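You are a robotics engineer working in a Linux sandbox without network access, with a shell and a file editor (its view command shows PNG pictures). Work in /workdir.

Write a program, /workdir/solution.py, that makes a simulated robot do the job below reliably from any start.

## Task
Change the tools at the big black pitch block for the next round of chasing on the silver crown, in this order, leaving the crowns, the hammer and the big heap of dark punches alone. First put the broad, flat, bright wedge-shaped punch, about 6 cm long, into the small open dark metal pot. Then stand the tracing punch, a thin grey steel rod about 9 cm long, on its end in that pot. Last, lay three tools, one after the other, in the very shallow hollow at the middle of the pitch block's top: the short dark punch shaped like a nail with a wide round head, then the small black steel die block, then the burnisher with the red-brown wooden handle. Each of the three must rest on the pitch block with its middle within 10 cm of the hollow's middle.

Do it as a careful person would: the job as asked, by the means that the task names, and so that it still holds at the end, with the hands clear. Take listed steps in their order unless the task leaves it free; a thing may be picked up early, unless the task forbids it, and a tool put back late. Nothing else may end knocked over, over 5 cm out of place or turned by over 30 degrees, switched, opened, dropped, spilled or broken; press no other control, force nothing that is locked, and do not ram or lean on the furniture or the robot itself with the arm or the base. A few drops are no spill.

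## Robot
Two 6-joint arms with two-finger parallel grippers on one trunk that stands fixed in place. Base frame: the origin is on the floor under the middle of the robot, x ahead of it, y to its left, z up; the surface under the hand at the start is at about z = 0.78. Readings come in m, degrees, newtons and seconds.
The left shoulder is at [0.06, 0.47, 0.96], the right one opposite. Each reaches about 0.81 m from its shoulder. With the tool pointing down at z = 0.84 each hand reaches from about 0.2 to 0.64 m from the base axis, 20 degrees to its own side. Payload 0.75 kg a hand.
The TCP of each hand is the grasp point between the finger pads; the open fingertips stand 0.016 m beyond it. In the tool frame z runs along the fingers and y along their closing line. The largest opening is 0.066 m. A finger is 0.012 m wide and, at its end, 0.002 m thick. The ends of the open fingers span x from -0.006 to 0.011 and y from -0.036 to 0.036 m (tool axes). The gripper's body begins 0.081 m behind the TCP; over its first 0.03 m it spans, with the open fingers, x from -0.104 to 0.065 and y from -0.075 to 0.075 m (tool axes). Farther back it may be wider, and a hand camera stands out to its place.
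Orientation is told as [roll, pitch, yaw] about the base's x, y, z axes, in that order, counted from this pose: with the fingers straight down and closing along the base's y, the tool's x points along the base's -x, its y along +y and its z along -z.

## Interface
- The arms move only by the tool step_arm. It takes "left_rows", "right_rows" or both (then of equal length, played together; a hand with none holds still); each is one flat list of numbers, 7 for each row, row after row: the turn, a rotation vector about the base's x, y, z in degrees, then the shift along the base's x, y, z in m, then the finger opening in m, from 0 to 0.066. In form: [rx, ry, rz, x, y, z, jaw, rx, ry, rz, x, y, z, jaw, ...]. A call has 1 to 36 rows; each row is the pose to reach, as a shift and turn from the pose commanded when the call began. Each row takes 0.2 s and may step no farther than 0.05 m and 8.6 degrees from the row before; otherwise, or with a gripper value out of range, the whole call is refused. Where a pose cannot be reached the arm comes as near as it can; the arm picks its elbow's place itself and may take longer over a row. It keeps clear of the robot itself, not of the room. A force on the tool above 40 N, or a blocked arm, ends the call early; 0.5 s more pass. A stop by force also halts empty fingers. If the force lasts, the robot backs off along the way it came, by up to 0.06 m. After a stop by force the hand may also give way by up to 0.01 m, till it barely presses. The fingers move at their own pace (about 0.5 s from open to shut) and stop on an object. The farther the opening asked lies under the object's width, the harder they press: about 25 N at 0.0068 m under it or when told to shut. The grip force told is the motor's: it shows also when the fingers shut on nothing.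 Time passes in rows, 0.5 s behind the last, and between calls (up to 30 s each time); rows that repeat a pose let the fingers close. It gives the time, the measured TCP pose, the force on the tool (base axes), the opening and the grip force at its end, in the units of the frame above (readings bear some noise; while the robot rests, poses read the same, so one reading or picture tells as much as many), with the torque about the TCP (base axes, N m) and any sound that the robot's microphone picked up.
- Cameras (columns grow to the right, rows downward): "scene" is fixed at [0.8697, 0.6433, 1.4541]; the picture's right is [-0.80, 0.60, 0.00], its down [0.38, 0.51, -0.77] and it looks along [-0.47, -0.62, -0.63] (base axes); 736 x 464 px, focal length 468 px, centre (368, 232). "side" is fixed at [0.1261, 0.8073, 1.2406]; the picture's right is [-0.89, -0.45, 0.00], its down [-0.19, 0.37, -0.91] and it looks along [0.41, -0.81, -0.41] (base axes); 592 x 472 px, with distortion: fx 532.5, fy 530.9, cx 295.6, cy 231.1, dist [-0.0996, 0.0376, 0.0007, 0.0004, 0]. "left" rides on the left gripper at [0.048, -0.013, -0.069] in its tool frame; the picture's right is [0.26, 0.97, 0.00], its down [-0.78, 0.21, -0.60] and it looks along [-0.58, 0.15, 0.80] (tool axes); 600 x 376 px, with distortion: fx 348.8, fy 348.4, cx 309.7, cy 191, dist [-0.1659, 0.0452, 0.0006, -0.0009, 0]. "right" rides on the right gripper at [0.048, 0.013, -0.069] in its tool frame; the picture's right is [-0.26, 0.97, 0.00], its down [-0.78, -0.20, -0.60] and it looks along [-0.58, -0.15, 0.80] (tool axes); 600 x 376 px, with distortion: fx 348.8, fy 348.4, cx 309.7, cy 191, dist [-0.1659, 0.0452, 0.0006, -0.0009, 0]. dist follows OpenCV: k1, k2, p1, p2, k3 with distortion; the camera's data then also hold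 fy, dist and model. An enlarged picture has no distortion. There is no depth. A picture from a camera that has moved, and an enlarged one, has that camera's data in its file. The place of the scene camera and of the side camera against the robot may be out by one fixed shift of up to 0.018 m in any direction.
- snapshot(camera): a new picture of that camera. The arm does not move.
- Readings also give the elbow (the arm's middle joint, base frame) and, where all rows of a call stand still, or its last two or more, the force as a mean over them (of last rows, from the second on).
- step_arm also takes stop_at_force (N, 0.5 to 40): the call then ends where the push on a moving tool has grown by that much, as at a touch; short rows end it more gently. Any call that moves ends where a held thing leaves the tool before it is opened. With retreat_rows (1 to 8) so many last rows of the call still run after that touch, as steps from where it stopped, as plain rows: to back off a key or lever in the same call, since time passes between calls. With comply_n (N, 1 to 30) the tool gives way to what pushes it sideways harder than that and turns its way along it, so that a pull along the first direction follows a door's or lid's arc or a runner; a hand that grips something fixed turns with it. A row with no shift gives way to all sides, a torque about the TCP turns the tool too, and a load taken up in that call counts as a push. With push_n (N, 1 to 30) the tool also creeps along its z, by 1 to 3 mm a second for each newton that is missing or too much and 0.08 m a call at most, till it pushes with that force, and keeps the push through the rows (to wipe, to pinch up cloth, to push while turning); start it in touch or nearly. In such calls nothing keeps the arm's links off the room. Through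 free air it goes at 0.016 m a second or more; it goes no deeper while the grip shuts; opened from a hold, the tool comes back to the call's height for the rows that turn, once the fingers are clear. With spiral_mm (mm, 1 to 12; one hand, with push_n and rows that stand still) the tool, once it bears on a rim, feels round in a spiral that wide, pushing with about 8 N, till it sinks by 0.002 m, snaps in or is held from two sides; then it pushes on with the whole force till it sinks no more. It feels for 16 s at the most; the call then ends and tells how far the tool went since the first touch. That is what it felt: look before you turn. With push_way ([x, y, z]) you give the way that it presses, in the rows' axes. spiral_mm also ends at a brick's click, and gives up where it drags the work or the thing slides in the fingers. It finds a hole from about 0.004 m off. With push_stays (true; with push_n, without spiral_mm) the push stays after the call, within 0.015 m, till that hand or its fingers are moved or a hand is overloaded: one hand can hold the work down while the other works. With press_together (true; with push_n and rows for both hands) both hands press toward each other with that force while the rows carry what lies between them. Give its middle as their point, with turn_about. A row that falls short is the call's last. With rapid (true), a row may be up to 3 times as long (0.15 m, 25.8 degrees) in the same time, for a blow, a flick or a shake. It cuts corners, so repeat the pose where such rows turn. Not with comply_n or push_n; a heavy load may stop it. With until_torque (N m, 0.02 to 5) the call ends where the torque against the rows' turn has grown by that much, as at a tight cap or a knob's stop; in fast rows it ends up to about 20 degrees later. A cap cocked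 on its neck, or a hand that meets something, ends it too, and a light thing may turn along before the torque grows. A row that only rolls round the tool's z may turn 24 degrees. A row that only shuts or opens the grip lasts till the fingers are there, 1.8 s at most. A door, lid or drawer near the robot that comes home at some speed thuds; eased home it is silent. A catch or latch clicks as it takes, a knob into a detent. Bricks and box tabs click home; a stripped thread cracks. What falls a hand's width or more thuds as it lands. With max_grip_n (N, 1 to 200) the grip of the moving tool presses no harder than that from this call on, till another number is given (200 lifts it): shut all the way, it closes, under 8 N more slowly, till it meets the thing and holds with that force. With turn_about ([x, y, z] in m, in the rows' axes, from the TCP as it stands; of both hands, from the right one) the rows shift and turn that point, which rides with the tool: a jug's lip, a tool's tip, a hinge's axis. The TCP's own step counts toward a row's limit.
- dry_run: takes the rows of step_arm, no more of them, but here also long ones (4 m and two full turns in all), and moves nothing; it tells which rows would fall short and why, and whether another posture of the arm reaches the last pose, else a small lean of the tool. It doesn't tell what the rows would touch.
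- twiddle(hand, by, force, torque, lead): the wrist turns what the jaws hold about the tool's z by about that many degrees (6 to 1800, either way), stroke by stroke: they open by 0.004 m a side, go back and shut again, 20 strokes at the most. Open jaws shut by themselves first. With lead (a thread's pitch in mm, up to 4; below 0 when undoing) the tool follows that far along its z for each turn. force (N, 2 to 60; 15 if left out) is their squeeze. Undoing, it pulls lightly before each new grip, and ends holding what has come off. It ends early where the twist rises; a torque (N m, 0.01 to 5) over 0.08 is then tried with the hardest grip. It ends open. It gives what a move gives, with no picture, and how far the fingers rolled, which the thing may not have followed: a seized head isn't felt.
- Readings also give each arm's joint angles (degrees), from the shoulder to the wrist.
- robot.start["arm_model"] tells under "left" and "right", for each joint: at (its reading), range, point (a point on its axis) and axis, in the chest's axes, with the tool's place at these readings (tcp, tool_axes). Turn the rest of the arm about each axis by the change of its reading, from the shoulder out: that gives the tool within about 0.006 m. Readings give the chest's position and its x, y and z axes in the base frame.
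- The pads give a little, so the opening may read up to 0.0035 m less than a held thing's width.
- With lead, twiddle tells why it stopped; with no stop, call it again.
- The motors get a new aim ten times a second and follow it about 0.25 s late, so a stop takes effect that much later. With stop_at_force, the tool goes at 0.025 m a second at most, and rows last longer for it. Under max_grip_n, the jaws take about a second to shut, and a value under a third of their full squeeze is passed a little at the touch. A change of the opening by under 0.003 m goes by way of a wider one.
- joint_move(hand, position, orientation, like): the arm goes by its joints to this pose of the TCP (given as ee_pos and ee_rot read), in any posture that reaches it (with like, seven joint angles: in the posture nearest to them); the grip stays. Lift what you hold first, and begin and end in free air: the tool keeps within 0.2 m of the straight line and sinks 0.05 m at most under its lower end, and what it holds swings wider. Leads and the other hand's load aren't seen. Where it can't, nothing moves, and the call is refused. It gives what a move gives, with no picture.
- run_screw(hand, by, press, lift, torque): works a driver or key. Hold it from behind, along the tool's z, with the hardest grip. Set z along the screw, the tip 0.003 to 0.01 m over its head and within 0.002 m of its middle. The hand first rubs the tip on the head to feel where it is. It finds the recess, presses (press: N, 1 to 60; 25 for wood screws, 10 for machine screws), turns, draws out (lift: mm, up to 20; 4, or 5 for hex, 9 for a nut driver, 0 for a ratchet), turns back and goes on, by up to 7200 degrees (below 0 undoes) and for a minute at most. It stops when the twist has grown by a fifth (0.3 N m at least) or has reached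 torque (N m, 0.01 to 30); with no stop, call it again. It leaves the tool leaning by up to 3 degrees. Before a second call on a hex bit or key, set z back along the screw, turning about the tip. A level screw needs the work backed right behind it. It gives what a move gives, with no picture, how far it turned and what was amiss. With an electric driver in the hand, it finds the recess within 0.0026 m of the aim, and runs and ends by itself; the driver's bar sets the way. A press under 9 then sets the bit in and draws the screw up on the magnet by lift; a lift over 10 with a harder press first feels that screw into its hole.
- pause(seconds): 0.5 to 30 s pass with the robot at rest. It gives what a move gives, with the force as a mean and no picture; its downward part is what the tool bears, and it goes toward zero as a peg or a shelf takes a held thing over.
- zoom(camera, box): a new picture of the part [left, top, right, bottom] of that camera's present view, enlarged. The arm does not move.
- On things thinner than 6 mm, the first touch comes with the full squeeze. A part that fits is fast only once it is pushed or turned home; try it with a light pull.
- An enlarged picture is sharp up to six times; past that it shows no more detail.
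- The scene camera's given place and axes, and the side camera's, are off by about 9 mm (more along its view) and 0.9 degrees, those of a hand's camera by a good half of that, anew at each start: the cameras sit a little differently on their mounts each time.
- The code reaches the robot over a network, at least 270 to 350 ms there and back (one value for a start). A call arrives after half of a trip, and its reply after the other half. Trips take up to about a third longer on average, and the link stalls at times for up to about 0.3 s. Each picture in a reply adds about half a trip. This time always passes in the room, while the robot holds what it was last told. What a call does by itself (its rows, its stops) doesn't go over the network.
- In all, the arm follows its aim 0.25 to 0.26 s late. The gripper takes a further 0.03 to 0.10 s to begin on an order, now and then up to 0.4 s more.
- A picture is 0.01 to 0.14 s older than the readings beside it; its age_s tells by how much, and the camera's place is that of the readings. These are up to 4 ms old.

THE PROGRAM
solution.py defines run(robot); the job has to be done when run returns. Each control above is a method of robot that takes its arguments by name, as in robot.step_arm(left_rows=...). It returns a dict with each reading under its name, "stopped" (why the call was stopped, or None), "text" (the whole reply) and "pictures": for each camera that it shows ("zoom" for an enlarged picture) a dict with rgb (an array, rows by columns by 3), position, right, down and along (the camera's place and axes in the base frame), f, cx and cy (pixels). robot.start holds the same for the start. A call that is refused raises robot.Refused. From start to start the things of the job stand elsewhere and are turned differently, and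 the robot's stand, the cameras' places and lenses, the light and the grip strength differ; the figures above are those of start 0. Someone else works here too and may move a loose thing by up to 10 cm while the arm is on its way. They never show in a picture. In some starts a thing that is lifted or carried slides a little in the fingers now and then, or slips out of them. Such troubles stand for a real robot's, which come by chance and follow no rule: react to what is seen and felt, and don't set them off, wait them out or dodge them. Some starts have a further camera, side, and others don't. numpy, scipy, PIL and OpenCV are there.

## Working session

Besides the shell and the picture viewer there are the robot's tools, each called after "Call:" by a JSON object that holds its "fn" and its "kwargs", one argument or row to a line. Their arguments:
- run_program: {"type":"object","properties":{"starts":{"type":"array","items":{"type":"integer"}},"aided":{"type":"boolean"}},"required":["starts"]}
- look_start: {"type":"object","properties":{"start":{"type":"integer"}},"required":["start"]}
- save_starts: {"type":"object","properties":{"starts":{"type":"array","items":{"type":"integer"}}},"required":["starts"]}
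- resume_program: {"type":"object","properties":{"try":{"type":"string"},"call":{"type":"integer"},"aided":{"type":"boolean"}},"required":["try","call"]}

Start 0 reads:
clock: 0.0
left_ee_pos: [0.3435, 0.239, 1.0218]
left_ee_rot: [0.4, 0.4, -0.1]
left_ft_force: [0.5, -0.2, -0.3]
left_wrist_torque: [0.06, 0.05, 0.0]
left_grip_width: 0.0659
left_finger_force: 0.0
left_joint angles: [39.2, 2.0, 0.0, 94.9, 0.0, 83.6, 39.1]
left_elbow: [0.1146, 0.4269, 1.2577]
right_ee_pos: [0.3498, -0.055, 1.0192]
right_ee_rot: [-0.6, 0.5, 0.1]
right_ft_force: [0.6, 0.2, 0.4]
right_wrist_torque: [-0.08, 0.04, -0.02]
right_grip_width: 0.0661
right_finger_force: 0.1
right_joint angles: [55.1, 32.4, 0.0, 50.3, 0.1, 98.0, 54.9]
right_elbow: [0.1792, -0.2979, 1.181]
chest position: [0.0, 0.0001, 0.96]
chest axes: [[1.0, -0.0002, 0.0], [0.0002, 1.0, 0.0], [0.0, 0.0, 1.0]]
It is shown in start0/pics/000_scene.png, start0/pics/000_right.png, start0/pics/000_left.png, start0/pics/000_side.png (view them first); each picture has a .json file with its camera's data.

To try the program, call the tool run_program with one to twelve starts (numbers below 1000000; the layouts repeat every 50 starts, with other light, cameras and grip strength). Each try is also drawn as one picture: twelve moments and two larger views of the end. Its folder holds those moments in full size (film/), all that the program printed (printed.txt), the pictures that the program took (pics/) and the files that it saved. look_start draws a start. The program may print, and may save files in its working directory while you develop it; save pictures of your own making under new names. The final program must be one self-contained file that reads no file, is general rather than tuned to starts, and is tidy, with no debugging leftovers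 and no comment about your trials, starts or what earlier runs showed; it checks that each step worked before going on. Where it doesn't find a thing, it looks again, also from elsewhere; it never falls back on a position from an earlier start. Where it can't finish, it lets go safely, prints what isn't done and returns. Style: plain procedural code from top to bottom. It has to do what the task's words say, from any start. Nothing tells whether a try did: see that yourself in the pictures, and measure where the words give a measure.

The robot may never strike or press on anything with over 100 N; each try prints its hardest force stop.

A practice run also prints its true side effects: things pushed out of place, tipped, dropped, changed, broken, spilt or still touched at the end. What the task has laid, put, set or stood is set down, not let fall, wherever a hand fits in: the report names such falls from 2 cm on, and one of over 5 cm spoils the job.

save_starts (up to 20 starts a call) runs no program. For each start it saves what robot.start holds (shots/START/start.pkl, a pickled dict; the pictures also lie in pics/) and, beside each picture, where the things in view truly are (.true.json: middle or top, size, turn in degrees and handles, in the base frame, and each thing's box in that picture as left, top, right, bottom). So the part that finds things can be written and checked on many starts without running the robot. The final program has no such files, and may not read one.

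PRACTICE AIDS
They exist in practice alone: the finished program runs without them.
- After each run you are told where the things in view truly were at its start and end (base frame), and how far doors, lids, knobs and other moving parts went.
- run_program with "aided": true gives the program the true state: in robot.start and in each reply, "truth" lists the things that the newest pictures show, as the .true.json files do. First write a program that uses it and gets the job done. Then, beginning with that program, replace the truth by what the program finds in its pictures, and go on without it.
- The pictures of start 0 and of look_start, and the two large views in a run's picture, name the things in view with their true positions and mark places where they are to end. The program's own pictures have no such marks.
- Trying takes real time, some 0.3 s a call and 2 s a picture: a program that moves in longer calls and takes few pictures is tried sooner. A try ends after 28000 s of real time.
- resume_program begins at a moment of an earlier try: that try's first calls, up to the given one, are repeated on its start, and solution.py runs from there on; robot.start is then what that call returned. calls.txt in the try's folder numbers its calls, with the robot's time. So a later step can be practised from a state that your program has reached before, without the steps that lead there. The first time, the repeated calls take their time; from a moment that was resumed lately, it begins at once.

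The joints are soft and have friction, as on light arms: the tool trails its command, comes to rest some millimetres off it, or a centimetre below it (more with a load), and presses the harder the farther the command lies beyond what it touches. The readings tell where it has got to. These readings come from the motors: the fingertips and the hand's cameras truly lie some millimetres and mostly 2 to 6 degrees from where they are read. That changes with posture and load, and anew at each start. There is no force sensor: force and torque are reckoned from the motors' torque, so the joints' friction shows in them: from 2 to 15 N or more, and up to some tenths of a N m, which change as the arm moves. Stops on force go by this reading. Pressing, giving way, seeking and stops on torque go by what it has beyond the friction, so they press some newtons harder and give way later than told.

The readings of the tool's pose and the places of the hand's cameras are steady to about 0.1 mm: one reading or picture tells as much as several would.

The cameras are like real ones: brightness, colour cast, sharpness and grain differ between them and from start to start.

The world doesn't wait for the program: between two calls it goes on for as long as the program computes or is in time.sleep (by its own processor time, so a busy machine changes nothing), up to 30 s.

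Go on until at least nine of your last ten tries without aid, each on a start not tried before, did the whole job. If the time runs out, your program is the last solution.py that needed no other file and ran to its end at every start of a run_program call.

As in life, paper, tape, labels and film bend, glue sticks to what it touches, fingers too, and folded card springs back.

```bash
cd /workdir; ls -laR . | head -50; cat start0/pics/*.json; nproc; free -g; python3 -c "import numpy, scipy, cv2, PIL; print(numpy.__version__, scipy.__version__, cv2.__version__, PIL.__version__)"; pip list 2>/dev/null
```

```text
.:
total 16
drwxr-xr-x  4 agent agent 4096 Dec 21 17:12 .
drwxr-xr-x 22 root  root  4096 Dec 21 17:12 ..
drwxr-xr-x  2 agent agent 4096 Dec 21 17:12 pics
drwxr-xr-x  3 agent agent 4096 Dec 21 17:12 start0

./pics:
total 8
drwxr-xr-x 2 agent agent 4096 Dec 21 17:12 .
drwxr-xr-x 4 agent agent 4096 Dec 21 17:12 ..

./start0:
total 12
drwxr-xr-x 3 agent agent 4096 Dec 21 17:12 .
drwxr-xr-x 4 agent agent 4096 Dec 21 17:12 ..
drwxr-xr-x 2 agent agent 4096 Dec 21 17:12 pics

./start0/pics:
total 1428
drwxr-xr-x 2 agent agent   4096 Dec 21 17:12 .
drwxr-xr-x 3 agent agent   4096 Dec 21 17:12 ..
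-rw-r--r-- 1 agent agent    275 Jan  1  1970 000_left.json
-rw-r--r-- 1 agent agent 269565 Jan  1  1970 000_left.png
-rw-r--r-- 1 agent agent    280 Jan  1  1970 000_right.json
-rw-r--r-- 1 agent agent 269751 Jan  1  1970 000_right.png
-rw-r--r-- 1 agent agent    198 Jan  1  1970 000_scene.json
-rw-r--r-- 1 agent agent 510128 Jan  1  1970 000_scene.png
-rw-r--r-- 1 agent agent    275 Jan  1  1970 000_side.json
-rw-r--r-- 1 agent agent 382622 Jan  1  1970 000_side.png
{"position": [0.2963, 0.2252, 1.0913], "right": [-0.2539, 0.9672, 0.0081], "down": [0.7793, 0.1996, 0.594], "along": [0.573, 0.1572, -0.8044], "f": 348.8, "cx": 309.7, "cy": 191.0, "fy": 348.4, "dist": [-0.1659, 0.0452, 0.0006, -0.0009, 0], "model": "radial", "age_s": 0.101}{"position": [0.3031, -0.0422, 1.0888], "right": [0.2549, 0.9669, -0.0116], "down": [0.7799, -0.1985, 0.5937], "along": [0.5717, -0.1604, -0.8046], "f": 348.8, "cx": 309.7, "cy": 191.0, "fy": 348.4, "dist": [-0.1659, 0.0452, 0.0006, -0.0009, 0], "model": "radial", "age_s": 0.111}{"position": [0.8697, 0.6433, 1.4541], "right": [-0.7966, 0.6045, 0.0], "down": [0.3837, 0.5056, -0.7728], "along": [-0.4671, -0.6156, -0.6347], "f": 467.6, "cx": 368.0, "cy": 232.0, "age_s": 0.092}{"position": [0.1261, 0.8073, 1.2406], "right": [-0.8908, -0.4544, 0.0], "down": [-0.1863, 0.3652, -0.9121], "along": [0.4145, -0.8124, -0.41], "f": 532.5, "cx": 295.6, "cy": 231.1, "fy": 530.9, "dist": [-0.0996, 0.0376, 0.0007, 0.0004, 0], "model": "radial", "age_s": 0.104}2
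               total        used        free      shared  buff/cache   available
Mem:               3           0           3           0           0           3
Swap:              0           0           0
2.3.5 1.16.1 4.12.0 12.3.0
```

View /workdir/start0/pics/000_scene.png

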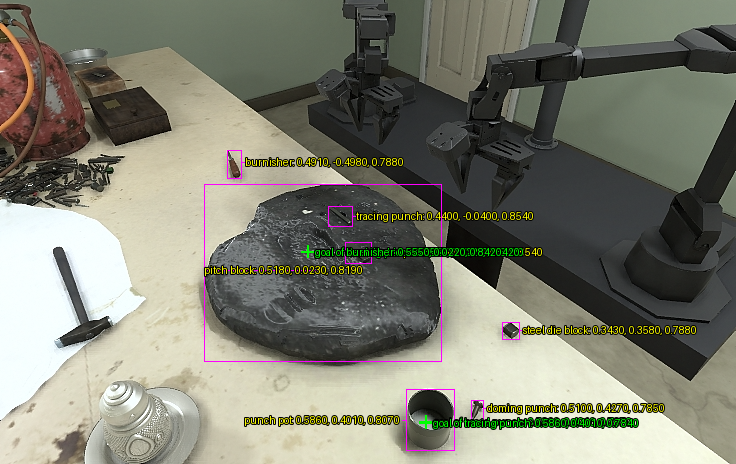

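View /workdir/start0/pics/000_right.png

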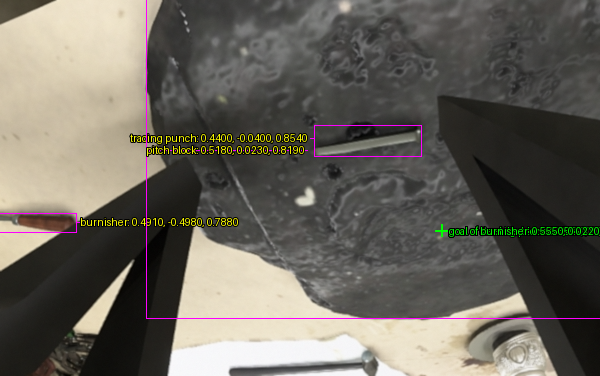

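View /workdir/start0/pics/000_left.png

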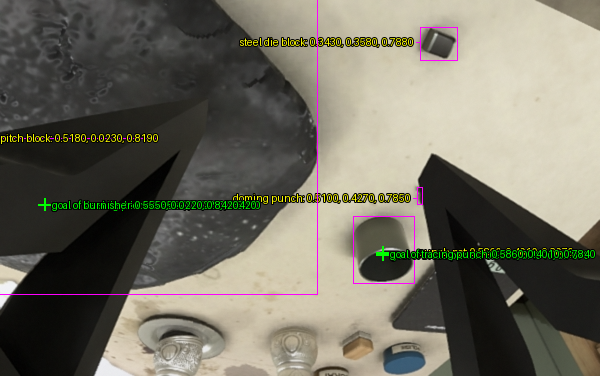

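View /workdir/start0/pics/000_side.png

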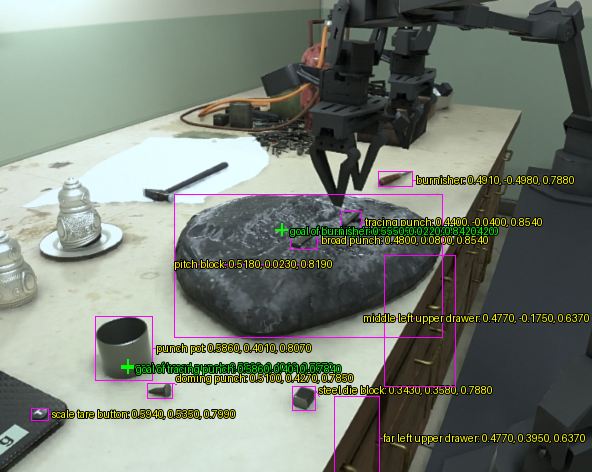

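Call:
{"fn": "save_starts", "kwargs": {
  "starts": [0,1,2,3,4,5,6,7,8,9,10,11,12,13,14,15,16,17,18,19]
}}

```text
shots/0: start.pkl, pics/000_scene.true.json, pics/000_right.true.json, pics/000_left.true.json, pics/000_side.true.json
shots/1: start.pkl, pics/000_scene.true.json, pics/000_right.true.json, pics/000_left.true.json, pics/000_side.true.json
shots/2: start.pkl, pics/000_scene.true.json, pics/000_right.true.json, pics/000_left.true.json, pics/000_side.true.json
shots/3: start.pkl, pics/000_scene.true.json, pics/000_right.true.json, pics/000_left.true.json, pics/000_side.true.json
shots/4: start.pkl, pics/000_scene.true.json, pics/000_right.true.json, pics/000_left.true.json, pics/000_side.true.json
shots/5: start.pkl, pics/000_scene.true.json, pics/000_right.true.json, pics/000_left.true.json, pics/000_side.true.json
shots/6: start.pkl, pics/000_scene.true.json, pics/000_right.true.json, pics/000_left.true.json, pics/000_side.true.json
shots/7: start.pkl, pics/000_scene.true.json, pics/000_right.true.json, pics/000_left.true.json, pics/000_side.true.json
shots/8: start.pkl, pics/000_scene.true.json, pics/000_right.true.json, pics/000_left.true.json, pics/000_side.true.json
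shots/9: start.pkl, pics/000_scene.true.json, pics/000_right.true.json, pics/000_left.true.json, pics/000_side.true.json
shots/10: start.pkl, pics/000_scene.true.json, pics/000_right.true.json, pics/000_left.true.json, pics/000_side.true.json
shots/11: start.pkl, pics/000_scene.true.json, pics/000_right.true.json, pics/000_left.true.json, pics/000_side.true.json
shots/12: start.pkl, pics/000_scene.true.json, pics/000_right.true.json, pics/000_left.true.json, pics/000_side.true.json
shots/13: start.pkl, pics/000_scene.true.json, pics/000_right.true.json, pics/000_left.true.json, pics/000_side.true.json
shots/14: start.pkl, pics/000_scene.true.json, pics/000_right.true.json, pics/000_left.true.json, pics/000_side.true.json
shots/15: start.pkl, pics/000_scene.true.json, pics/000_right.true.json, pics/000_left.true.json, pics/000_side.true.json
shots/16: start.pkl, pics/000_scene.true.json, pics/000_right.true.json, pics/000_left.true.json, pics/000_side.true.json
shots/17: start.pkl, pics/000_scene.true.json, pics/000_right.true.json, pics/000_left.true.json, pics/000_side.true.json
shots/18: start.pkl, pics/000_scene.true.json, pics/000_right.true.json, pics/000_left.true.json, pics/000_side.true.json
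shots/19: start.pkl, pics/000_scene.true.json, pics/000_right.true.json, pics/000_left.true.json, pics/000_side.true.json
```

```bash
cd /workdir; ls -R shots/0 shots/1; cat shots/0/pics/000_scene.true.json; echo; cat shots/0/pics/000_side.true.json; echo; python3 -c "
import pickle
d=pickle.load(open('shots/0/start.pkl','rb'))
for k,v in d.items():
    if k=='pictures':
        for c,p in v.items(): print(c,{a:(b if a!='rgb' else b.shape) for a,b in p.items()})
    else: print(k,':',v)
"
```

```text
shots/0:
pics
start.pkl

shots/0/pics:
000_left.json
000_left.png
000_left.true.json
000_right.json
000_right.png
000_right.true.json
000_scene.json
000_scene.png
000_scene.true.json
000_side.json
000_side.png
000_side.true.json

shots/1:
pics
start.pkl

shots/1/pics:
000_left.json
000_left.png
000_left.true.json
000_right.json
000_right.png
000_right.true.json
000_scene.json
000_scene.png
000_scene.true.json
000_side.json
000_side.png
000_side.true.json
{"time_s": 0.0, "things": [{"name": "broad punch", "centre": [0.48, 0.08, 0.854], "size": [0.062, 0.02, 0.009], "yaw": -90.0, "tilt": 2, "foot_top_z": [0.849, 0.859], "box": [345, 242, 371, 263]}, {"name": "punch pot", "centre": [0.586, 0.401, 0.807], "size": [0.066, 0.066, 0.055], "yaw": 0.0, "tilt": 0, "foot_top_z": [0.78, 0.835], "box": [406, 389, 454, 450]}, {"name": "tracing punch", "centre": [0.44, -0.04, 0.854], "size": [0.08, 0.011, 0.009], "yaw": -90.0, "tilt": 2, "foot_top_z": [0.848, 0.86], "box": [328, 206, 352, 226]}, {"name": "punch pot", "top": [0.586, 0.401, 0.784], "size": [0.045, 0.045], "yaw": 0.0}, {"name": "doming punch", "centre": [0.51, 0.427, 0.785], "size": [0.029, 0.015, 0.015], "yaw": 22.0, "tilt": 12, "foot_top_z": [0.775, 0.795], "box": [471, 400, 483, 420]}, {"name": "pitch block hollow", "top":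 [0.555, 0.022, 0.842], "size": [0.14, 0.06], "yaw": 90.0}, {"name": "steel die block", "centre": [0.343, 0.358, 0.788], "size": [0.023, 0.019, 0.016], "yaw": -91.0, "tilt": 0, "foot_top_z": [0.78, 0.796], "box": [502, 322, 519, 339]}, {"name": "burnisher", "centre": [0.491, -0.498, 0.788], "size": [0.157, 0.02, 0.02], "yaw": -105.0, "tilt": 3, "foot_top_z": [0.774, 0.802], "box": [227, 150, 241, 178]}, {"name": "pitch block", "centre": [0.518, 0.023, 0.819], "size": [0.521, 0.473, 0.079], "yaw": 90.0, "tilt": 0, "foot_top_z": [0.78, 0.859], "box": [204, 184, 441, 361]}, {"name": "middle left upper drawer", "centre": [0.477, -0.175, 0.637], "handles": [[0.274, -0.175, 0.663]], "moves": "slides", "axis": [-1.0, 0.0, 0.0], "now": 0.0, "shut_open": [0.0, 0.34]}, {"name": "far left upper drawer", "centre": [0.477, 0.395, 0.637], "handles": [[0.274, 0.395, 0.663]], "moves": "slides", "axis": [-1.0, 0.0, 0.0], "now": 0.0, "shut_open": [0.0, 0.34]}, {"name": "scale tare button", "centre": [0.594, 0.535, 0.799], "handles": [[0.594, 0.535, 0.801]], "moves": "slides", "axis": [0.0, 0.0, -1.0], "now": -0.0, "shut_open": [0.0, 0.002]}]}
{"time_s": 0.0, "things": [{"name": "broad punch", "centre": [0.48, 0.08, 0.854], "size": [0.062, 0.02, 0.009], "yaw": -90.0, "tilt": 2, "foot_top_z": [0.849, 0.859], "box": [290, 231, 317, 249]}, {"name": "punch pot", "centre": [0.586, 0.401, 0.807], "size": [0.066, 0.066, 0.055], "yaw": 0.0, "tilt": 0, "foot_top_z": [0.78, 0.835], "box": [95, 316, 152, 380]}, {"name": "tracing punch", "centre": [0.44, -0.04, 0.854], "size": [0.08, 0.011, 0.009], "yaw": -90.0, "tilt": 2, "foot_top_z": [0.848, 0.86], "box": [341, 211, 361, 228]}, {"name": "punch pot", "top": [0.586, 0.401, 0.784], "size": [0.045, 0.045], "yaw": 0.0}, {"name": "doming punch", "centre":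 [0.51, 0.427, 0.785], "size": [0.029, 0.015, 0.015], "yaw": 22.0, "tilt": 12, "foot_top_z": [0.775, 0.795], "box": [147, 383, 172, 398]}, {"name": "pitch block hollow", "top": [0.555, 0.022, 0.842], "size": [0.14, 0.06], "yaw": 90.0}, {"name": "steel die block", "centre": [0.343, 0.358, 0.788], "size": [0.023, 0.019, 0.016], "yaw": -91.0, "tilt": 0, "foot_top_z": [0.78, 0.796], "box": [292, 386, 315, 410]}, {"name": "burnisher", "centre": [0.491, -0.498, 0.788], "size": [0.157, 0.02, 0.02], "yaw": -105.0, "tilt": 3, "foot_top_z": [0.774, 0.802], "box": [378, 171, 412, 186]}, {"name": "pitch block", "centre": [0.518, 0.023, 0.819], "size": [0.521, 0.473, 0.079], "yaw": 90.0, "tilt": 0, "foot_top_z": [0.78, 0.859], "box": [174, 194, 442, 337]}, {"name": "middle left upper drawer", "centre": [0.477, -0.175, 0.637], "handles": [[0.274, -0.175, 0.663]], "moves": "slides", "axis": [-1.0, 0.0, 0.0], "now": 0.0, "shut_open": [0.0, 0.34], "box": [384, 255, 455, 386]}, {"name": "far left upper drawer", "centre": [0.477, 0.395, 0.637], "handles": [[0.274, 0.395, 0.663]], "moves": "slides", "axis": [-1.0, 0.0, 0.0], "now": 0.0, "shut_open": [0.0, 0.34], "box": [334, 396, 379, 478]}, {"name": "scale tare button", "centre": [0.594, 0.535, 0.799], "handles": [[0.594, 0.535, 0.801]], "moves": "slides", "axis": [0.0, 0.0, -1.0], "now": -0.0, "shut_open": [0.0, 0.002], "box": [31, 408, 48, 420]}]}
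stopped : None
text : clock: 0.0
left_ee_pos: [0.3435, 0.239, 1.0218]
left_ee_rot: [0.4, 0.4, -0.1]
left_ft_force: [0.5, -0.2, -0.3]
left_wrist_torque: [0.06, 0.05, 0.0]
left_grip_width: 0.0659
left_finger_force: 0.0
left_joint angles: [39.2, 2.0, 0.0, 94.9, 0.0, 83.6, 39.1]
left_elbow: [0.1146, 0.4269, 1.2577]
right_ee_pos: [0.3498, -0.055, 1.0192]
right_ee_rot: [-0.6, 0.5, 0.1]
right_ft_force: [0.6, 0.2, 0.4]
right_wrist_torque: [-0.08, 0.04, -0.02]
right_grip_width: 0.0661
right_finger_force: 0.1
right_joint angles: [55.1, 32.4, 0.0, 50.3, 0.1, 98.0, 54.9]
right_elbow: [0.1792, -0.2979, 1.181]
chest position: [0.0, 0.0001, 0.96]
chest axes: [[1.0, -0.0002, 0.0], [0.0002, 1.0, 0.0], [0.0, 0.0, 1.0]]
clock : 0.0
left_ee_pos : [0.3435, 0.239, 1.0218]
left_ee_rot : [0.4, 0.4, -0.1]
left_ft_force : [0.5, -0.2, -0.3]
left_wrist_torque : [0.06, 0.05, 0.0]
left_grip_width : 0.0659
left_finger_force : 0.0
left_joint angles : [39.2, 2.0, 0.0, 94.9, 0.0, 83.6, 39.1]
left_elbow : [0.1146, 0.4269, 1.2577]
right_ee_pos : [0.3498, -0.055, 1.0192]
right_ee_rot : [-0.6, 0.5, 0.1]
right_ft_force : [0.6, 0.2, 0.4]
right_wrist_torque : [-0.08, 0.04, -0.02]
right_grip_width : 0.0661
right_finger_force : 0.1
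right_joint angles : [55.1, 32.4, 0.0, 50.3, 0.1, 98.0, 54.9]
right_elbow : [0.1792, -0.2979, 1.181]
chest position : [0.0, 0.0001, 0.96]
chest axes : [[1.0, -0.0002, 0.0], [0.0002, 1.0, 0.0], [0.0, 0.0, 1.0]]
scene {'position': array([0.8697, 0.6433, 1.4541]), 'right': array([-0.7966,  0.6045,  0.    ]), 'down': array([ 0.3837,  0.5056, -0.7728]), 'along': array([-0.4671, -0.6156, -0.6347]), 'f': 467.6, 'cx': 368.0, 'cy': 232.0, 'age_s': 0.092, 'rgb': (464, 736, 3)}
right {'position': array([ 0.3031, -0.0422,  1.0888]), 'right': array([ 0.2549,  0.9669, -0.0116]), 'down': array([ 0.7799, -0.1985,  0.5937]), 'along': array([ 0.5717, -0.1604, -0.8046]), 'f': 348.8, 'cx': 309.7, 'cy': 191.0, 'fy': 348.4, 'dist': array([-0.1659,  0.0452,  0.0006, -0.0009,  0.    ]), 'model': 'radial', 'age_s': 0.111, 'rgb': (376, 600, 3)}
left {'position': array([0.2963, 0.2252, 1.0913]), 'right': array([-0.2539,  0.9672,  0.0081]), 'down': array([0.7793, 0.1996, 0.594 ]), 'along': array([ 0.573 ,  0.1572, -0.8044]), 'f': 348.8, 'cx': 309.7, 'cy': 191.0, 'fy': 348.4, 'dist': array([-0.1659,  0.0452,  0.0006, -0.0009,  0.    ]), 'model': 'radial', 'age_s': 0.101, 'rgb': (376, 600, 3)}
side {'position': array([0.1261, 0.8073, 1.2406]), 'right': array([-0.8908, -0.4544,  0.    ]), 'down': array([-0.1863,  0.3652, -0.9121]), 'along': array([ 0.4145, -0.8124, -0.41  ]), 'f': 532.5, 'cx': 295.6, 'cy': 231.1, 'fy': 530.9, 'dist': array([-0.0996,  0.0376,  0.0007,  0.0004,  0.    ]), 'model': 'radial', 'age_s': 0.104, 'rgb': (472, 592, 3)}
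arm_model : {'left': {'at': [39.17, 1.99, 0.0, 94.93, -0.02, 83.64, 39.08], 'range': [[-175.0, 175.0], [-104.0, 70.0], [0.0, 0.0], [2.0, 178.0], [-175.0, 175.0], [-105.0, 126.0], [-175.0, 175.0]], 'point': [[0.06, 0.47, -0.048], [0.06, 0.47, 0.0], [0.06, 0.47, 0.0], [0.1142, 0.4258, 0.2977], [0.2682, 0.3004, 0.2736], [0.3451, 0.2377, 0.2616], [0.3444, 0.2384, 0.1568]], 'axis': [[0.0, 0.0, -1.0], [0.6316, 0.7753, 0.0], [0.0, 0.0, 0.0], [0.6316, 0.7753, 0.0], [-0.7697, 0.6269, 0.1206], [0.6316, 0.7753, 0.0004], [0.0075, -0.0066, 1.0]], 'slides': [False, False, False, False, False, False, False], 'tcp': [0.3437, 0.2391, 0.0618], 'tool_axes': [[-1.0, 0.0008, 0.0067], [0.0008, 1.0, 0.0066], [-0.0067, 0.0066, -1.0]]}, 'right': {'at': [55.07, 32.45, 0.0, 50.3, 0.05, 98.04, 54.89], 'range': [[-175.0, 175.0], [-104.0, 70.0], [0.0, 0.0], [2.0, 178.0], [-175.0, 175.0], [-105.0, 126.0], [-175.0, 175.0]], 'point': [[0.06, -0.47, -0.0481], [0.06, -0.47, 0.0], [0.06, -0.47, 0.0], [0.1809, -0.2969, 0.2212], [0.2946, -0.1342, 0.2465], [0.3514, -0.0529, 0.2591], [0.3505, -0.054, 0.1544]], 'axis': [[0.0, 0.0, 1.0], [-0.8198, 0.5726, 0.0], [0.0, 0.0, 0.0], [-0.8198, 0.5726, 0.0], [0.5681, 0.8133, 0.1262], [-0.8199, 0.5725, 0.0009], [-0.0087, -0.0108, -0.9999]], 'slides': [False, False, False, False, False, False, False], 'tcp': [0.3497, -0.055, 0.0594], 'tool_axes': [[-1.0, -0.0024, 0.0079], [-0.0024, 0.9999, -0.0107], [-0.0079, -0.0108, -0.9999]]}}
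```

```bash
cd /workdir; mkdir -p tools view; cat > tools/summ.py <<'E'
import pickle,json,sys,glob,os
for s in sorted(int(x) for x in os.listdir('shots')):
    d=pickle.load(open(f'shots/{s}/start.pkl','rb'))
    th={}
    for c in d['pictures']:
        for t in json.load(open(f'shots/{s}/pics/000_{c}.true.json'))['things']:
            k=t['name']+('_top' if 'top' in t else '')
            th[k]=t
    print('==',s,list(d['pictures']),'L',d['left_ee_pos'],'R',d['right_ee_pos'],'chest',d['chest position'], 'scene',d['pictures']['scene']['position'],d['pictures']['scene']['f'],d['pictures']['scene']['rgb'].shape)
    for k in ['broad punch','tracing punch','punch pot','doming punch','steel die block','burnisher','pitch block','pitch block hollow_top']:
        t=th.get(k)
        if t: print('   ',k,t.get('centre',t.get('top')),t['size'],t['yaw'],t.get('tilt'))
        else: print('   ',k,'MISSING')
E
python3 tools/summ.py
```

```text
== 0 ['scene', 'right', 'left', 'side'] L [0.3435, 0.239, 1.0218] R [0.3498, -0.055, 1.0192] chest [0.0, 0.0001, 0.96] scene [0.8697 0.6433 1.4541] 467.6 (464, 736, 3)
    broad punch [0.48, 0.08, 0.854] [0.062, 0.02, 0.009] -90.0 2
    tracing punch [0.44, -0.04, 0.854] [0.08, 0.011, 0.009] -90.0 2
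    punch pot [0.586, 0.401, 0.807] [0.066, 0.066, 0.055] 0.0 0
    doming punch [0.51, 0.427, 0.785] [0.029, 0.015, 0.015] 22.0 12
    steel die block [0.343, 0.358, 0.788] [0.023, 0.019, 0.016] -91.0 0
    burnisher [0.491, -0.498, 0.788] [0.157, 0.02, 0.02] -105.0 3
    pitch block [0.518, 0.023, 0.819] [0.521, 0.473, 0.079] 90.0 0
    pitch block hollow_top [0.555, 0.022, 0.842] [0.14, 0.06] 90.0 None
== 1 ['scene', 'right', 'left', 'side'] L [0.358, 0.3032, 1.1243] R [0.353, -0.0306, 1.0191] chest [-0.0003, -0.0001, 0.9598] scene [ 1.1942 -0.1621  1.5135] 556.8 (464, 736, 3)
    broad punch [0.48, 0.08, 0.854] [0.062, 0.02, 0.009] -90.0 2
    tracing punch [0.44, -0.04, 0.854] [0.08, 0.011, 0.009] -90.0 2
    punch pot [0.633, 0.37, 0.807] [0.066, 0.066, 0.055] -151.0 0
    doming punch [0.45, 0.31, 0.785] [0.029, 0.015, 0.015] -28.0 12
    steel die block [0.395, 0.421, 0.788] [0.023, 0.019, 0.016] 27.0 0
    burnisher [0.487, -0.424, 0.788] [0.157, 0.02, 0.02] 178.0 3
    pitch block [0.518, 0.023, 0.819] [0.521, 0.473, 0.079] 90.0 0
    pitch block hollow_top [0.555, 0.022, 0.842] [0.14, 0.06] 90.0 None
== 2 ['scene', 'right', 'left', 'side'] L [0.378, 0.247, 1.0211] R [0.2827, -0.0647, 1.0571] chest [0.0002, 0.0001, 0.9601] scene [0.7947 0.6157 1.526 ] 417.2 (464, 736, 3)
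    broad punch [0.48, 0.03, 0.854] [0.062, 0.02, 0.009] -90.0 2
    tracing punch [0.44, -0.09, 0.854] [0.08, 0.011, 0.009] -90.0 2
    punch pot [0.752, 0.311, 0.807] [0.066, 0.066, 0.055] 152.0 0
    doming punch [0.428, 0.357, 0.785] [0.029, 0.015, 0.015] -106.0 12
    steel die block [0.353, 0.272, 0.788] [0.023, 0.019, 0.016] 26.0 0
    burnisher [0.488, -0.557, 0.788] [0.157, 0.02, 0.02] -123.0 3
    pitch block [0.518, -0.027, 0.819] [0.521, 0.473, 0.079] 90.0 0
    pitch block hollow_top [0.555, -0.028, 0.842] [0.14, 0.06] 90.0 None
== 3 ['scene', 'right', 'left', 'side'] L [0.3495, 0.2816, 1.0612] R [0.3455, -0.0753, 1.0202] chest [-0.0, -0.0002, 0.9598] scene [1.048  0.5806 1.947 ] 637.4 (464, 736, 3)
    broad punch [0.48, 0.03, 0.854] [0.062, 0.02, 0.009] -90.0 2
    tracing punch [0.44, -0.09, 0.854] [0.08, 0.011, 0.009] -90.0 2
    punch pot [0.684, 0.313, 0.807] [0.066, 0.066, 0.055] -24.0 0
    doming punch [0.54, 0.295, 0.785] [0.029, 0.015, 0.015] 1.0 12
    steel die block [0.393, 0.368, 0.788] [0.023, 0.019, 0.016] 154.0 0
    burnisher [0.668, -0.369, 0.788] [0.157, 0.02, 0.02] -19.0 3
    pitch block [0.518, -0.027, 0.819] [0.521, 0.473, 0.079] 90.0 0
    pitch block hollow_top [0.555, -0.028, 0.842] [0.14, 0.06] 90.0 None
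== 4 ['scene', 'right', 'left', 'side'] L [0.3719, 0.1914, 1.0208] R [0.3402, -0.0966, 1.0194] chest [-0.0, 0.0001, 0.96] scene [ 1.2648 -0.1109  1.5092] 556.8 (464, 736, 3)
    broad punch [0.48, 0.03, 0.854] [0.062, 0.02, 0.009] -90.0 2
    tracing punch [0.44, -0.09, 0.854] [0.08, 0.011, 0.009] -90.0 2
    punch pot [0.701, 0.291, 0.807] [0.066, 0.066, 0.055] 27.0 0
    doming punch [0.506, 0.283, 0.785] [0.029, 0.015, 0.015] -100.0 12
    steel die block [0.364, 0.267, 0.788] [0.023, 0.019, 0.016] 19.0 0
    burnisher [0.498, -0.54, 0.788] [0.157, 0.02, 0.02] -143.0 3
    pitch block [0.518, -0.027, 0.819] [0.521, 0.473, 0.079] 90.0 0
    pitch block hollow_top [0.555, -0.028, 0.842] [0.14, 0.06] 90.0 None
== 5 ['scene', 'right', 'left', 'side'] L [0.3725, 0.3234, 1.1117] R [0.3889, -0.6236, 1.0034] chest [0.0, -0.0, 0.9599] scene [1.3608 0.649  1.6184] 637.4 (464, 736, 3)
    broad punch [0.43, 0.08, 0.854] [0.062, 0.02, 0.009] -90.0 2
    tracing punch [0.39, -0.04, 0.854] [0.08, 0.011, 0.009] -90.0 2
    punch pot [0.565, 0.444, 0.807] [0.066, 0.066, 0.055] -139.0 0
    doming punch [0.495, 0.351, 0.785] [0.029, 0.015, 0.015] 133.0 12
    steel die block [0.306, 0.397, 0.788] [0.023, 0.019, 0.016] -13.0 0
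    burnisher [0.474, -0.504, 0.788] [0.157, 0.02, 0.02] -149.0 3
    pitch block MISSING
    pitch block hollow_top [0.505, 0.022, 0.842] [0.14, 0.06] 90.0 None
== 6 ['scene', 'right', 'left', 'side'] L [0.3107, 0.1712, 1.0802] R [0.3509, -0.0465, 1.0196] chest [0.0001, -0.0, 0.9601] scene [1.2556 0.2193 1.4898] 571.0 (464, 736, 3)
    broad punch [0.48, 0.03, 0.854] [0.062, 0.02, 0.009] -90.0 2
    tracing punch [0.44, -0.09, 0.854] [0.08, 0.011, 0.009] -90.0 2
    punch pot [0.665, 0.351, 0.807] [0.066, 0.066, 0.055] -88.0 0
    doming punch [0.477, 0.324, 0.785] [0.029, 0.015, 0.015] 153.0 12
    steel die block [0.35, 0.272, 0.788] [0.023, 0.019, 0.016] -120.0 0
    burnisher [0.695, -0.467, 0.788] [0.157, 0.02, 0.02] -68.0 3
    pitch block [0.518, -0.027, 0.819] [0.521, 0.473, 0.079] 90.0 0
    pitch block hollow_top [0.555, -0.028, 0.842] [0.14, 0.06] 90.0 None
== 7 ['scene', 'right', 'left', 'side'] L [0.3142, 0.2768, 1.1407] R [0.35, -0.052, 1.0198] chest [-0.0003, 0.0001, 0.9601] scene [ 1.1871 -0.3506  1.6192] 512.3 (464, 736, 3)
    broad punch [0.48, 0.13, 0.854] [0.062, 0.02, 0.009] -90.0 2
    tracing punch [0.44, 0.01, 0.854] [0.08, 0.011, 0.009] -90.0 2
    punch pot [0.76, 0.397, 0.807] [0.066, 0.066, 0.055] 105.0 0
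    doming punch [0.532, 0.448, 0.785] [0.029, 0.015, 0.015] 94.0 12
    steel die block [0.397, 0.409, 0.788] [0.023, 0.019, 0.016] 1.0 0
    burnisher [0.508, -0.485, 0.788] [0.157, 0.02, 0.02] -66.0 3
    pitch block [0.518, 0.073, 0.819] [0.521, 0.473, 0.079] 90.0 0
    pitch block hollow_top [0.555, 0.072, 0.842] [0.14, 0.06] 90.0 None
== 8 ['scene', 'right', 'left', 'side'] L [0.3504, 0.2281, 1.0214] R [0.2874, -0.0417, 1.0753] chest [-0.0001, 0.0001, 0.9599] scene [0.9285 0.5586 1.3987] 545.3 (464, 736, 3)
    broad punch [0.48, 0.08, 0.854] [0.062, 0.02, 0.009] -90.0 2
    tracing punch [0.44, -0.04, 0.854] [0.08, 0.011, 0.009] -90.0 2
    punch pot [0.534, 0.354, 0.807] [0.066, 0.066, 0.055] -63.0 0
    doming punch [0.457, 0.31, 0.785] [0.029, 0.015, 0.015] -42.0 12
    steel die block [0.422, 0.351, 0.788] [0.023, 0.019, 0.016] -87.0 0
    burnisher [0.529, -0.339, 0.788] [0.157, 0.02, 0.02] 59.0 3
    pitch block [0.518, 0.023, 0.819] [0.521, 0.473, 0.079] 90.0 0
    pitch block hollow_top [0.555, 0.022, 0.842] [0.14, 0.06] 90.0 None
== 9 ['scene', 'right', 'left', 'side'] L [0.3048, 0.1801, 1.1074] R [0.2822, -0.0674, 1.0458] chest [0.0002, 0.0, 0.96] scene [0.6672 0.7787 1.4123] 461.2 (464, 736, 3)
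    broad punch [0.53, 0.03, 0.854] [0.062, 0.02, 0.009] -90.0 2
    tracing punch [0.49, -0.09, 0.854] [0.08, 0.011, 0.009] -90.0 2
    punch pot [0.737, 0.381, 0.807] [0.066, 0.066, 0.055] 176.0 0
    doming punch [0.567, 0.323, 0.785] [0.029, 0.015, 0.015] 107.0 12
    steel die block [0.434, 0.338, 0.788] [0.023, 0.019, 0.016] -99.0 0
    burnisher [0.538, -0.394, 0.788] [0.157, 0.02, 0.02] -171.0 3
    pitch block [0.568, -0.027, 0.819] [0.521, 0.473, 0.079] 90.0 0
    pitch block hollow_top [0.605, -0.028, 0.842] [0.14, 0.06] 90.0 None
== 10 ['scene', 'right', 'left', 'side'] L [0.3926, 0.2414, 1.0461] R [0.3525, -0.0326, 1.0191] chest [0.0001, -0.0001, 0.96] scene [0.6538 0.4638 1.7214] 413.8 (464, 736, 3)
    broad punch [0.48, 0.08, 0.854] [0.062, 0.02, 0.009] -90.0 2
    tracing punch [0.44, -0.04, 0.854] [0.08, 0.011, 0.009] -90.0 2
    punch pot [0.712, 0.345, 0.807] [0.066, 0.066, 0.055] -26.0 0
    doming punch [0.442, 0.368, 0.785] [0.029, 0.015, 0.015] 89.0 12
    steel die block [0.394, 0.322, 0.788] [0.023, 0.019, 0.016] 109.0 0
    burnisher [0.638, -0.397, 0.788] [0.157, 0.02, 0.02] -105.0 3
    pitch block [0.518, 0.023, 0.819] [0.521, 0.473, 0.079] 90.0 0
    pitch block hollow_top [0.555, 0.022, 0.842] [0.14, 0.06] 90.0 None
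== 11 ['scene', 'right', 'left', 'side'] L [0.3437, 0.2389, 1.0714] R [0.2845, -0.056, 1.0558] chest [0.0002, 0.0, 0.96] scene [1.145  0.4714 1.485 ] 479.4 (464, 736, 3)
    broad punch [0.48, 0.08, 0.854] [0.062, 0.02, 0.009] -90.0 2
    tracing punch [0.44, -0.04, 0.854] [0.08, 0.011, 0.009] -90.0 2
    punch pot [0.75, 0.406, 0.807] [0.066, 0.066, 0.055] 85.0 0
    doming punch [0.519, 0.317, 0.785] [0.029, 0.015, 0.015] 68.0 12
    steel die block [0.416, 0.325, 0.788] [0.023, 0.019, 0.016] -87.0 0
    burnisher [0.495, -0.397, 0.788] [0.157, 0.02, 0.02] 177.0 3
    pitch block [0.518, 0.023, 0.819] [0.521, 0.473, 0.079] 90.0 0
    pitch block hollow_top [0.555, 0.022, 0.842] [0.14, 0.06] 90.0 None
== 12 ['scene', 'right', 'left', 'side'] L [0.3212, 0.2682, 1.1283] R [0.2851, -0.0511, 1.0804] chest [0.0, 0.0002, 0.96] scene [1.0422 0.5067 1.4623] 485.7 (464, 736, 3)
    broad punch [0.43, 0.08, 0.854] [0.062, 0.02, 0.009] -90.0 2
    tracing punch [0.39, -0.04, 0.854] [0.08, 0.011, 0.009] -90.0 2
    punch pot [0.69, 0.382, 0.807] [0.066, 0.066, 0.055] -146.0 0
    doming punch [0.437, 0.321, 0.785] [0.029, 0.015, 0.015] -44.0 12
    steel die block [0.366, 0.429, 0.788] [0.023, 0.019, 0.016] 43.0 0
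    burnisher [0.447, -0.335, 0.788] [0.157, 0.02, 0.02] -112.0 3
    pitch block [0.468, 0.023, 0.819] [0.521, 0.473, 0.079] 90.0 0
    pitch block hollow_top [0.505, 0.022, 0.842] [0.14, 0.06] 90.0 None
== 13 ['scene', 'right', 'left', 'side'] L [0.397, 0.276, 1.0734] R [0.3487, -0.0612, 1.0196] chest [-0.0001, 0.0001, 0.9599] scene [ 0.8344 -0.4337  1.6749] 487.1 (464, 736, 3)
    broad punch [0.48, 0.03, 0.854] [0.062, 0.02, 0.009] -90.0 2
    tracing punch [0.44, -0.09, 0.854] [0.08, 0.011, 0.009] -90.0 2
    punch pot [0.67, 0.309, 0.807] [0.066, 0.066, 0.055] -70.0 0
    doming punch [0.445, 0.342, 0.785] [0.029, 0.015, 0.015] 55.0 12
    steel die block [0.374, 0.281, 0.788] [0.023, 0.019, 0.016] 42.0 0
    burnisher [0.497, -0.411, 0.788] [0.157, 0.02, 0.02] -160.0 3
    pitch block [0.518, -0.027, 0.819] [0.521, 0.473, 0.079] 90.0 0
    pitch block hollow_top [0.555, -0.028, 0.842] [0.14, 0.06] 90.0 None
== 14 ['scene', 'right', 'left', 'side'] L [0.3473, 0.2333, 1.0819] R [0.3527, -0.0308, 1.0189] chest [0.0001, 0.0, 0.9602] scene [ 1.0484 -0.2241  1.6976] 536.1 (464, 736, 3)
    broad punch [0.48, 0.08, 0.854] [0.062, 0.02, 0.009] -90.0 2
    tracing punch [0.44, -0.04, 0.854] [0.08, 0.011, 0.009] -90.0 2
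    punch pot [0.643, 0.359, 0.807] [0.066, 0.066, 0.055] -130.0 0
    doming punch [0.523, 0.342, 0.785] [0.029, 0.015, 0.015] -125.0 12
    steel die block [0.419, 0.389, 0.788] [0.023, 0.019, 0.016] 77.0 0
    burnisher [0.559, -0.472, 0.788] [0.157, 0.02, 0.02] -38.0 3
    pitch block [0.518, 0.023, 0.819] [0.521, 0.473, 0.079] 90.0 0
    pitch block hollow_top [0.555, 0.022, 0.842] [0.14, 0.06] 90.0 None
== 15 ['scene', 'right', 'left', 'side'] L [0.2889, 0.303, 1.1519] R [0.3507, -0.0484, 1.0197] chest [-0.0002, 0.0, 0.9601] scene [1.3136 0.1879 1.4841] 577.2 (464, 736, 3)
    broad punch [0.48, 0.13, 0.854] [0.062, 0.02, 0.009] -90.0 2
    tracing punch [0.44, 0.01, 0.854] [0.08, 0.011, 0.009] -90.0 2
    punch pot [0.73, 0.426, 0.807] [0.066, 0.066, 0.055] 95.0 0
    doming punch [0.538, 0.384, 0.785] [0.029, 0.015, 0.015] 167.0 12
    steel die block [0.339, 0.42, 0.788] [0.023, 0.019, 0.016] -145.0 0
    burnisher [0.513, -0.463, 0.788] [0.157, 0.02, 0.02] -90.0 3
    pitch block [0.518, 0.073, 0.819] [0.521, 0.473, 0.079] 90.0 0
    pitch block hollow_top [0.555, 0.072, 0.842] [0.14, 0.06] 90.0 None
== 16 ['scene', 'right', 'left', 'side'] L [0.3242, 0.2642, 1.0922] R [0.2786, -0.0789, 1.0624] chest [-0.0002, 0.0001, 0.9599] scene [0.7248 0.7182 1.4548] 446.6 (464, 736, 3)
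    broad punch [0.48, 0.03, 0.854] [0.062, 0.02, 0.009] -90.0 2
    tracing punch [0.44, -0.09, 0.854] [0.08, 0.011, 0.009] -90.0 2
    punch pot [0.63, 0.388, 0.807] [0.066, 0.066, 0.055] 39.0 0
    doming punch [0.533, 0.298, 0.785] [0.029, 0.015, 0.015] 5.0 12
    steel die block [0.407, 0.373, 0.788] [0.023, 0.019, 0.016] 59.0 0
    burnisher [0.559, -0.412, 0.788] [0.157, 0.02, 0.02] 95.0 3
    pitch block [0.518, -0.027, 0.819] [0.521, 0.473, 0.079] 90.0 0
    pitch block hollow_top [0.555, -0.028, 0.842] [0.14, 0.06] 90.0 None
== 17 ['scene', 'right', 'left', 'side'] L [0.3231, 0.266, 1.0613] R [0.2884, -0.0307, 1.0753] chest [0.0, -0.0001, 0.9601] scene [0.2628 0.5323 1.7039] 458.0 (464, 736, 3)
    broad punch [0.48, 0.03, 0.854] [0.062, 0.02, 0.009] -90.0 2
    tracing punch [0.44, -0.09, 0.854] [0.08, 0.011, 0.009] -90.0 2
    punch pot [0.507, 0.374, 0.807] [0.066, 0.066, 0.055] -8.0 0
    doming punch [0.427, 0.301, 0.785] [0.029, 0.015, 0.015] -92.0 12
    steel die block [0.359, 0.306, 0.788] [0.023, 0.019, 0.016] 150.0 0
    burnisher [0.645, -0.38, 0.788] [0.157, 0.02, 0.02] -65.0 3
    pitch block [0.518, -0.027, 0.819] [0.521, 0.473, 0.079] 90.0 0
    pitch block hollow_top [0.555, -0.028, 0.842] [0.14, 0.06] 90.0 None
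== 18 ['scene', 'right', 'left', 'side'] L [0.3834, 0.3395, 1.0815] R [0.343, -0.0886, 1.0201] chest [0.0, -0.0001, 0.9598] scene [1.0922 0.622  1.4146] 486.3 (464, 736, 3)
    broad punch [0.53, 0.08, 0.854] [0.062, 0.02, 0.009] -90.0 2
    tracing punch [0.49, -0.04, 0.854] [0.08, 0.011, 0.009] -90.0 2
    punch pot [0.782, 0.407, 0.807] [0.066, 0.066, 0.055] -51.0 0
    doming punch [0.555, 0.348, 0.785] [0.029, 0.015, 0.015] 108.0 12
    steel die block [0.445, 0.318, 0.788] [0.023, 0.019, 0.016] 59.0 0
    burnisher [0.541, -0.322, 0.788] [0.157, 0.02, 0.02] 150.0 3
    pitch block [0.568, 0.023, 0.819] [0.521, 0.473, 0.079] 90.0 0
    pitch block hollow_top [0.605, 0.022, 0.842] [0.14, 0.06] 90.0 None
== 19 ['scene', 'right', 'left', 'side'] L [0.4027, 0.3146, 1.0737] R [0.2876, -0.0347, 1.0526] chest [-0.0002, 0.0001, 0.9598] scene [1.1838 0.0277 1.5545] 550.6 (464, 736, 3)
    broad punch [0.48, 0.08, 0.854] [0.062, 0.02, 0.009] -90.0 2
    tracing punch [0.44, -0.04, 0.854] [0.08, 0.011, 0.009] -90.0 2
    punch pot [0.559, 0.382, 0.807] [0.066, 0.066, 0.055] 128.0 0
    doming punch [0.463, 0.38, 0.785] [0.029, 0.015, 0.015] 166.0 12
    steel die block [0.405, 0.403, 0.788] [0.023, 0.019, 0.016] 132.0 0
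    burnisher [0.626, -0.434, 0.788] [0.157, 0.02, 0.02] 1.0 3
    pitch block [0.518, 0.023, 0.819] [0.521, 0.473, 0.079] 90.0 0
    pitch block hollow_top [0.555, 0.022, 0.842] [0.14, 0.06] 90.0 None
```

```bash
cd /workdir; python3 -c "
import cv2,numpy as np
for g in range(2):
    ims=[cv2.imread(f'shots/{s}/pics/000_scene.png') for s in range(g*6,g*6+6)]
    ims=[cv2.resize(i,(736,464)) for i in ims]
    cv2.imwrite(f'view/scenes{g}.png',np.vstack([np.hstack(ims[i:i+2]) for i in range(0,6,2)]))
"
```

```text
(no output)
```

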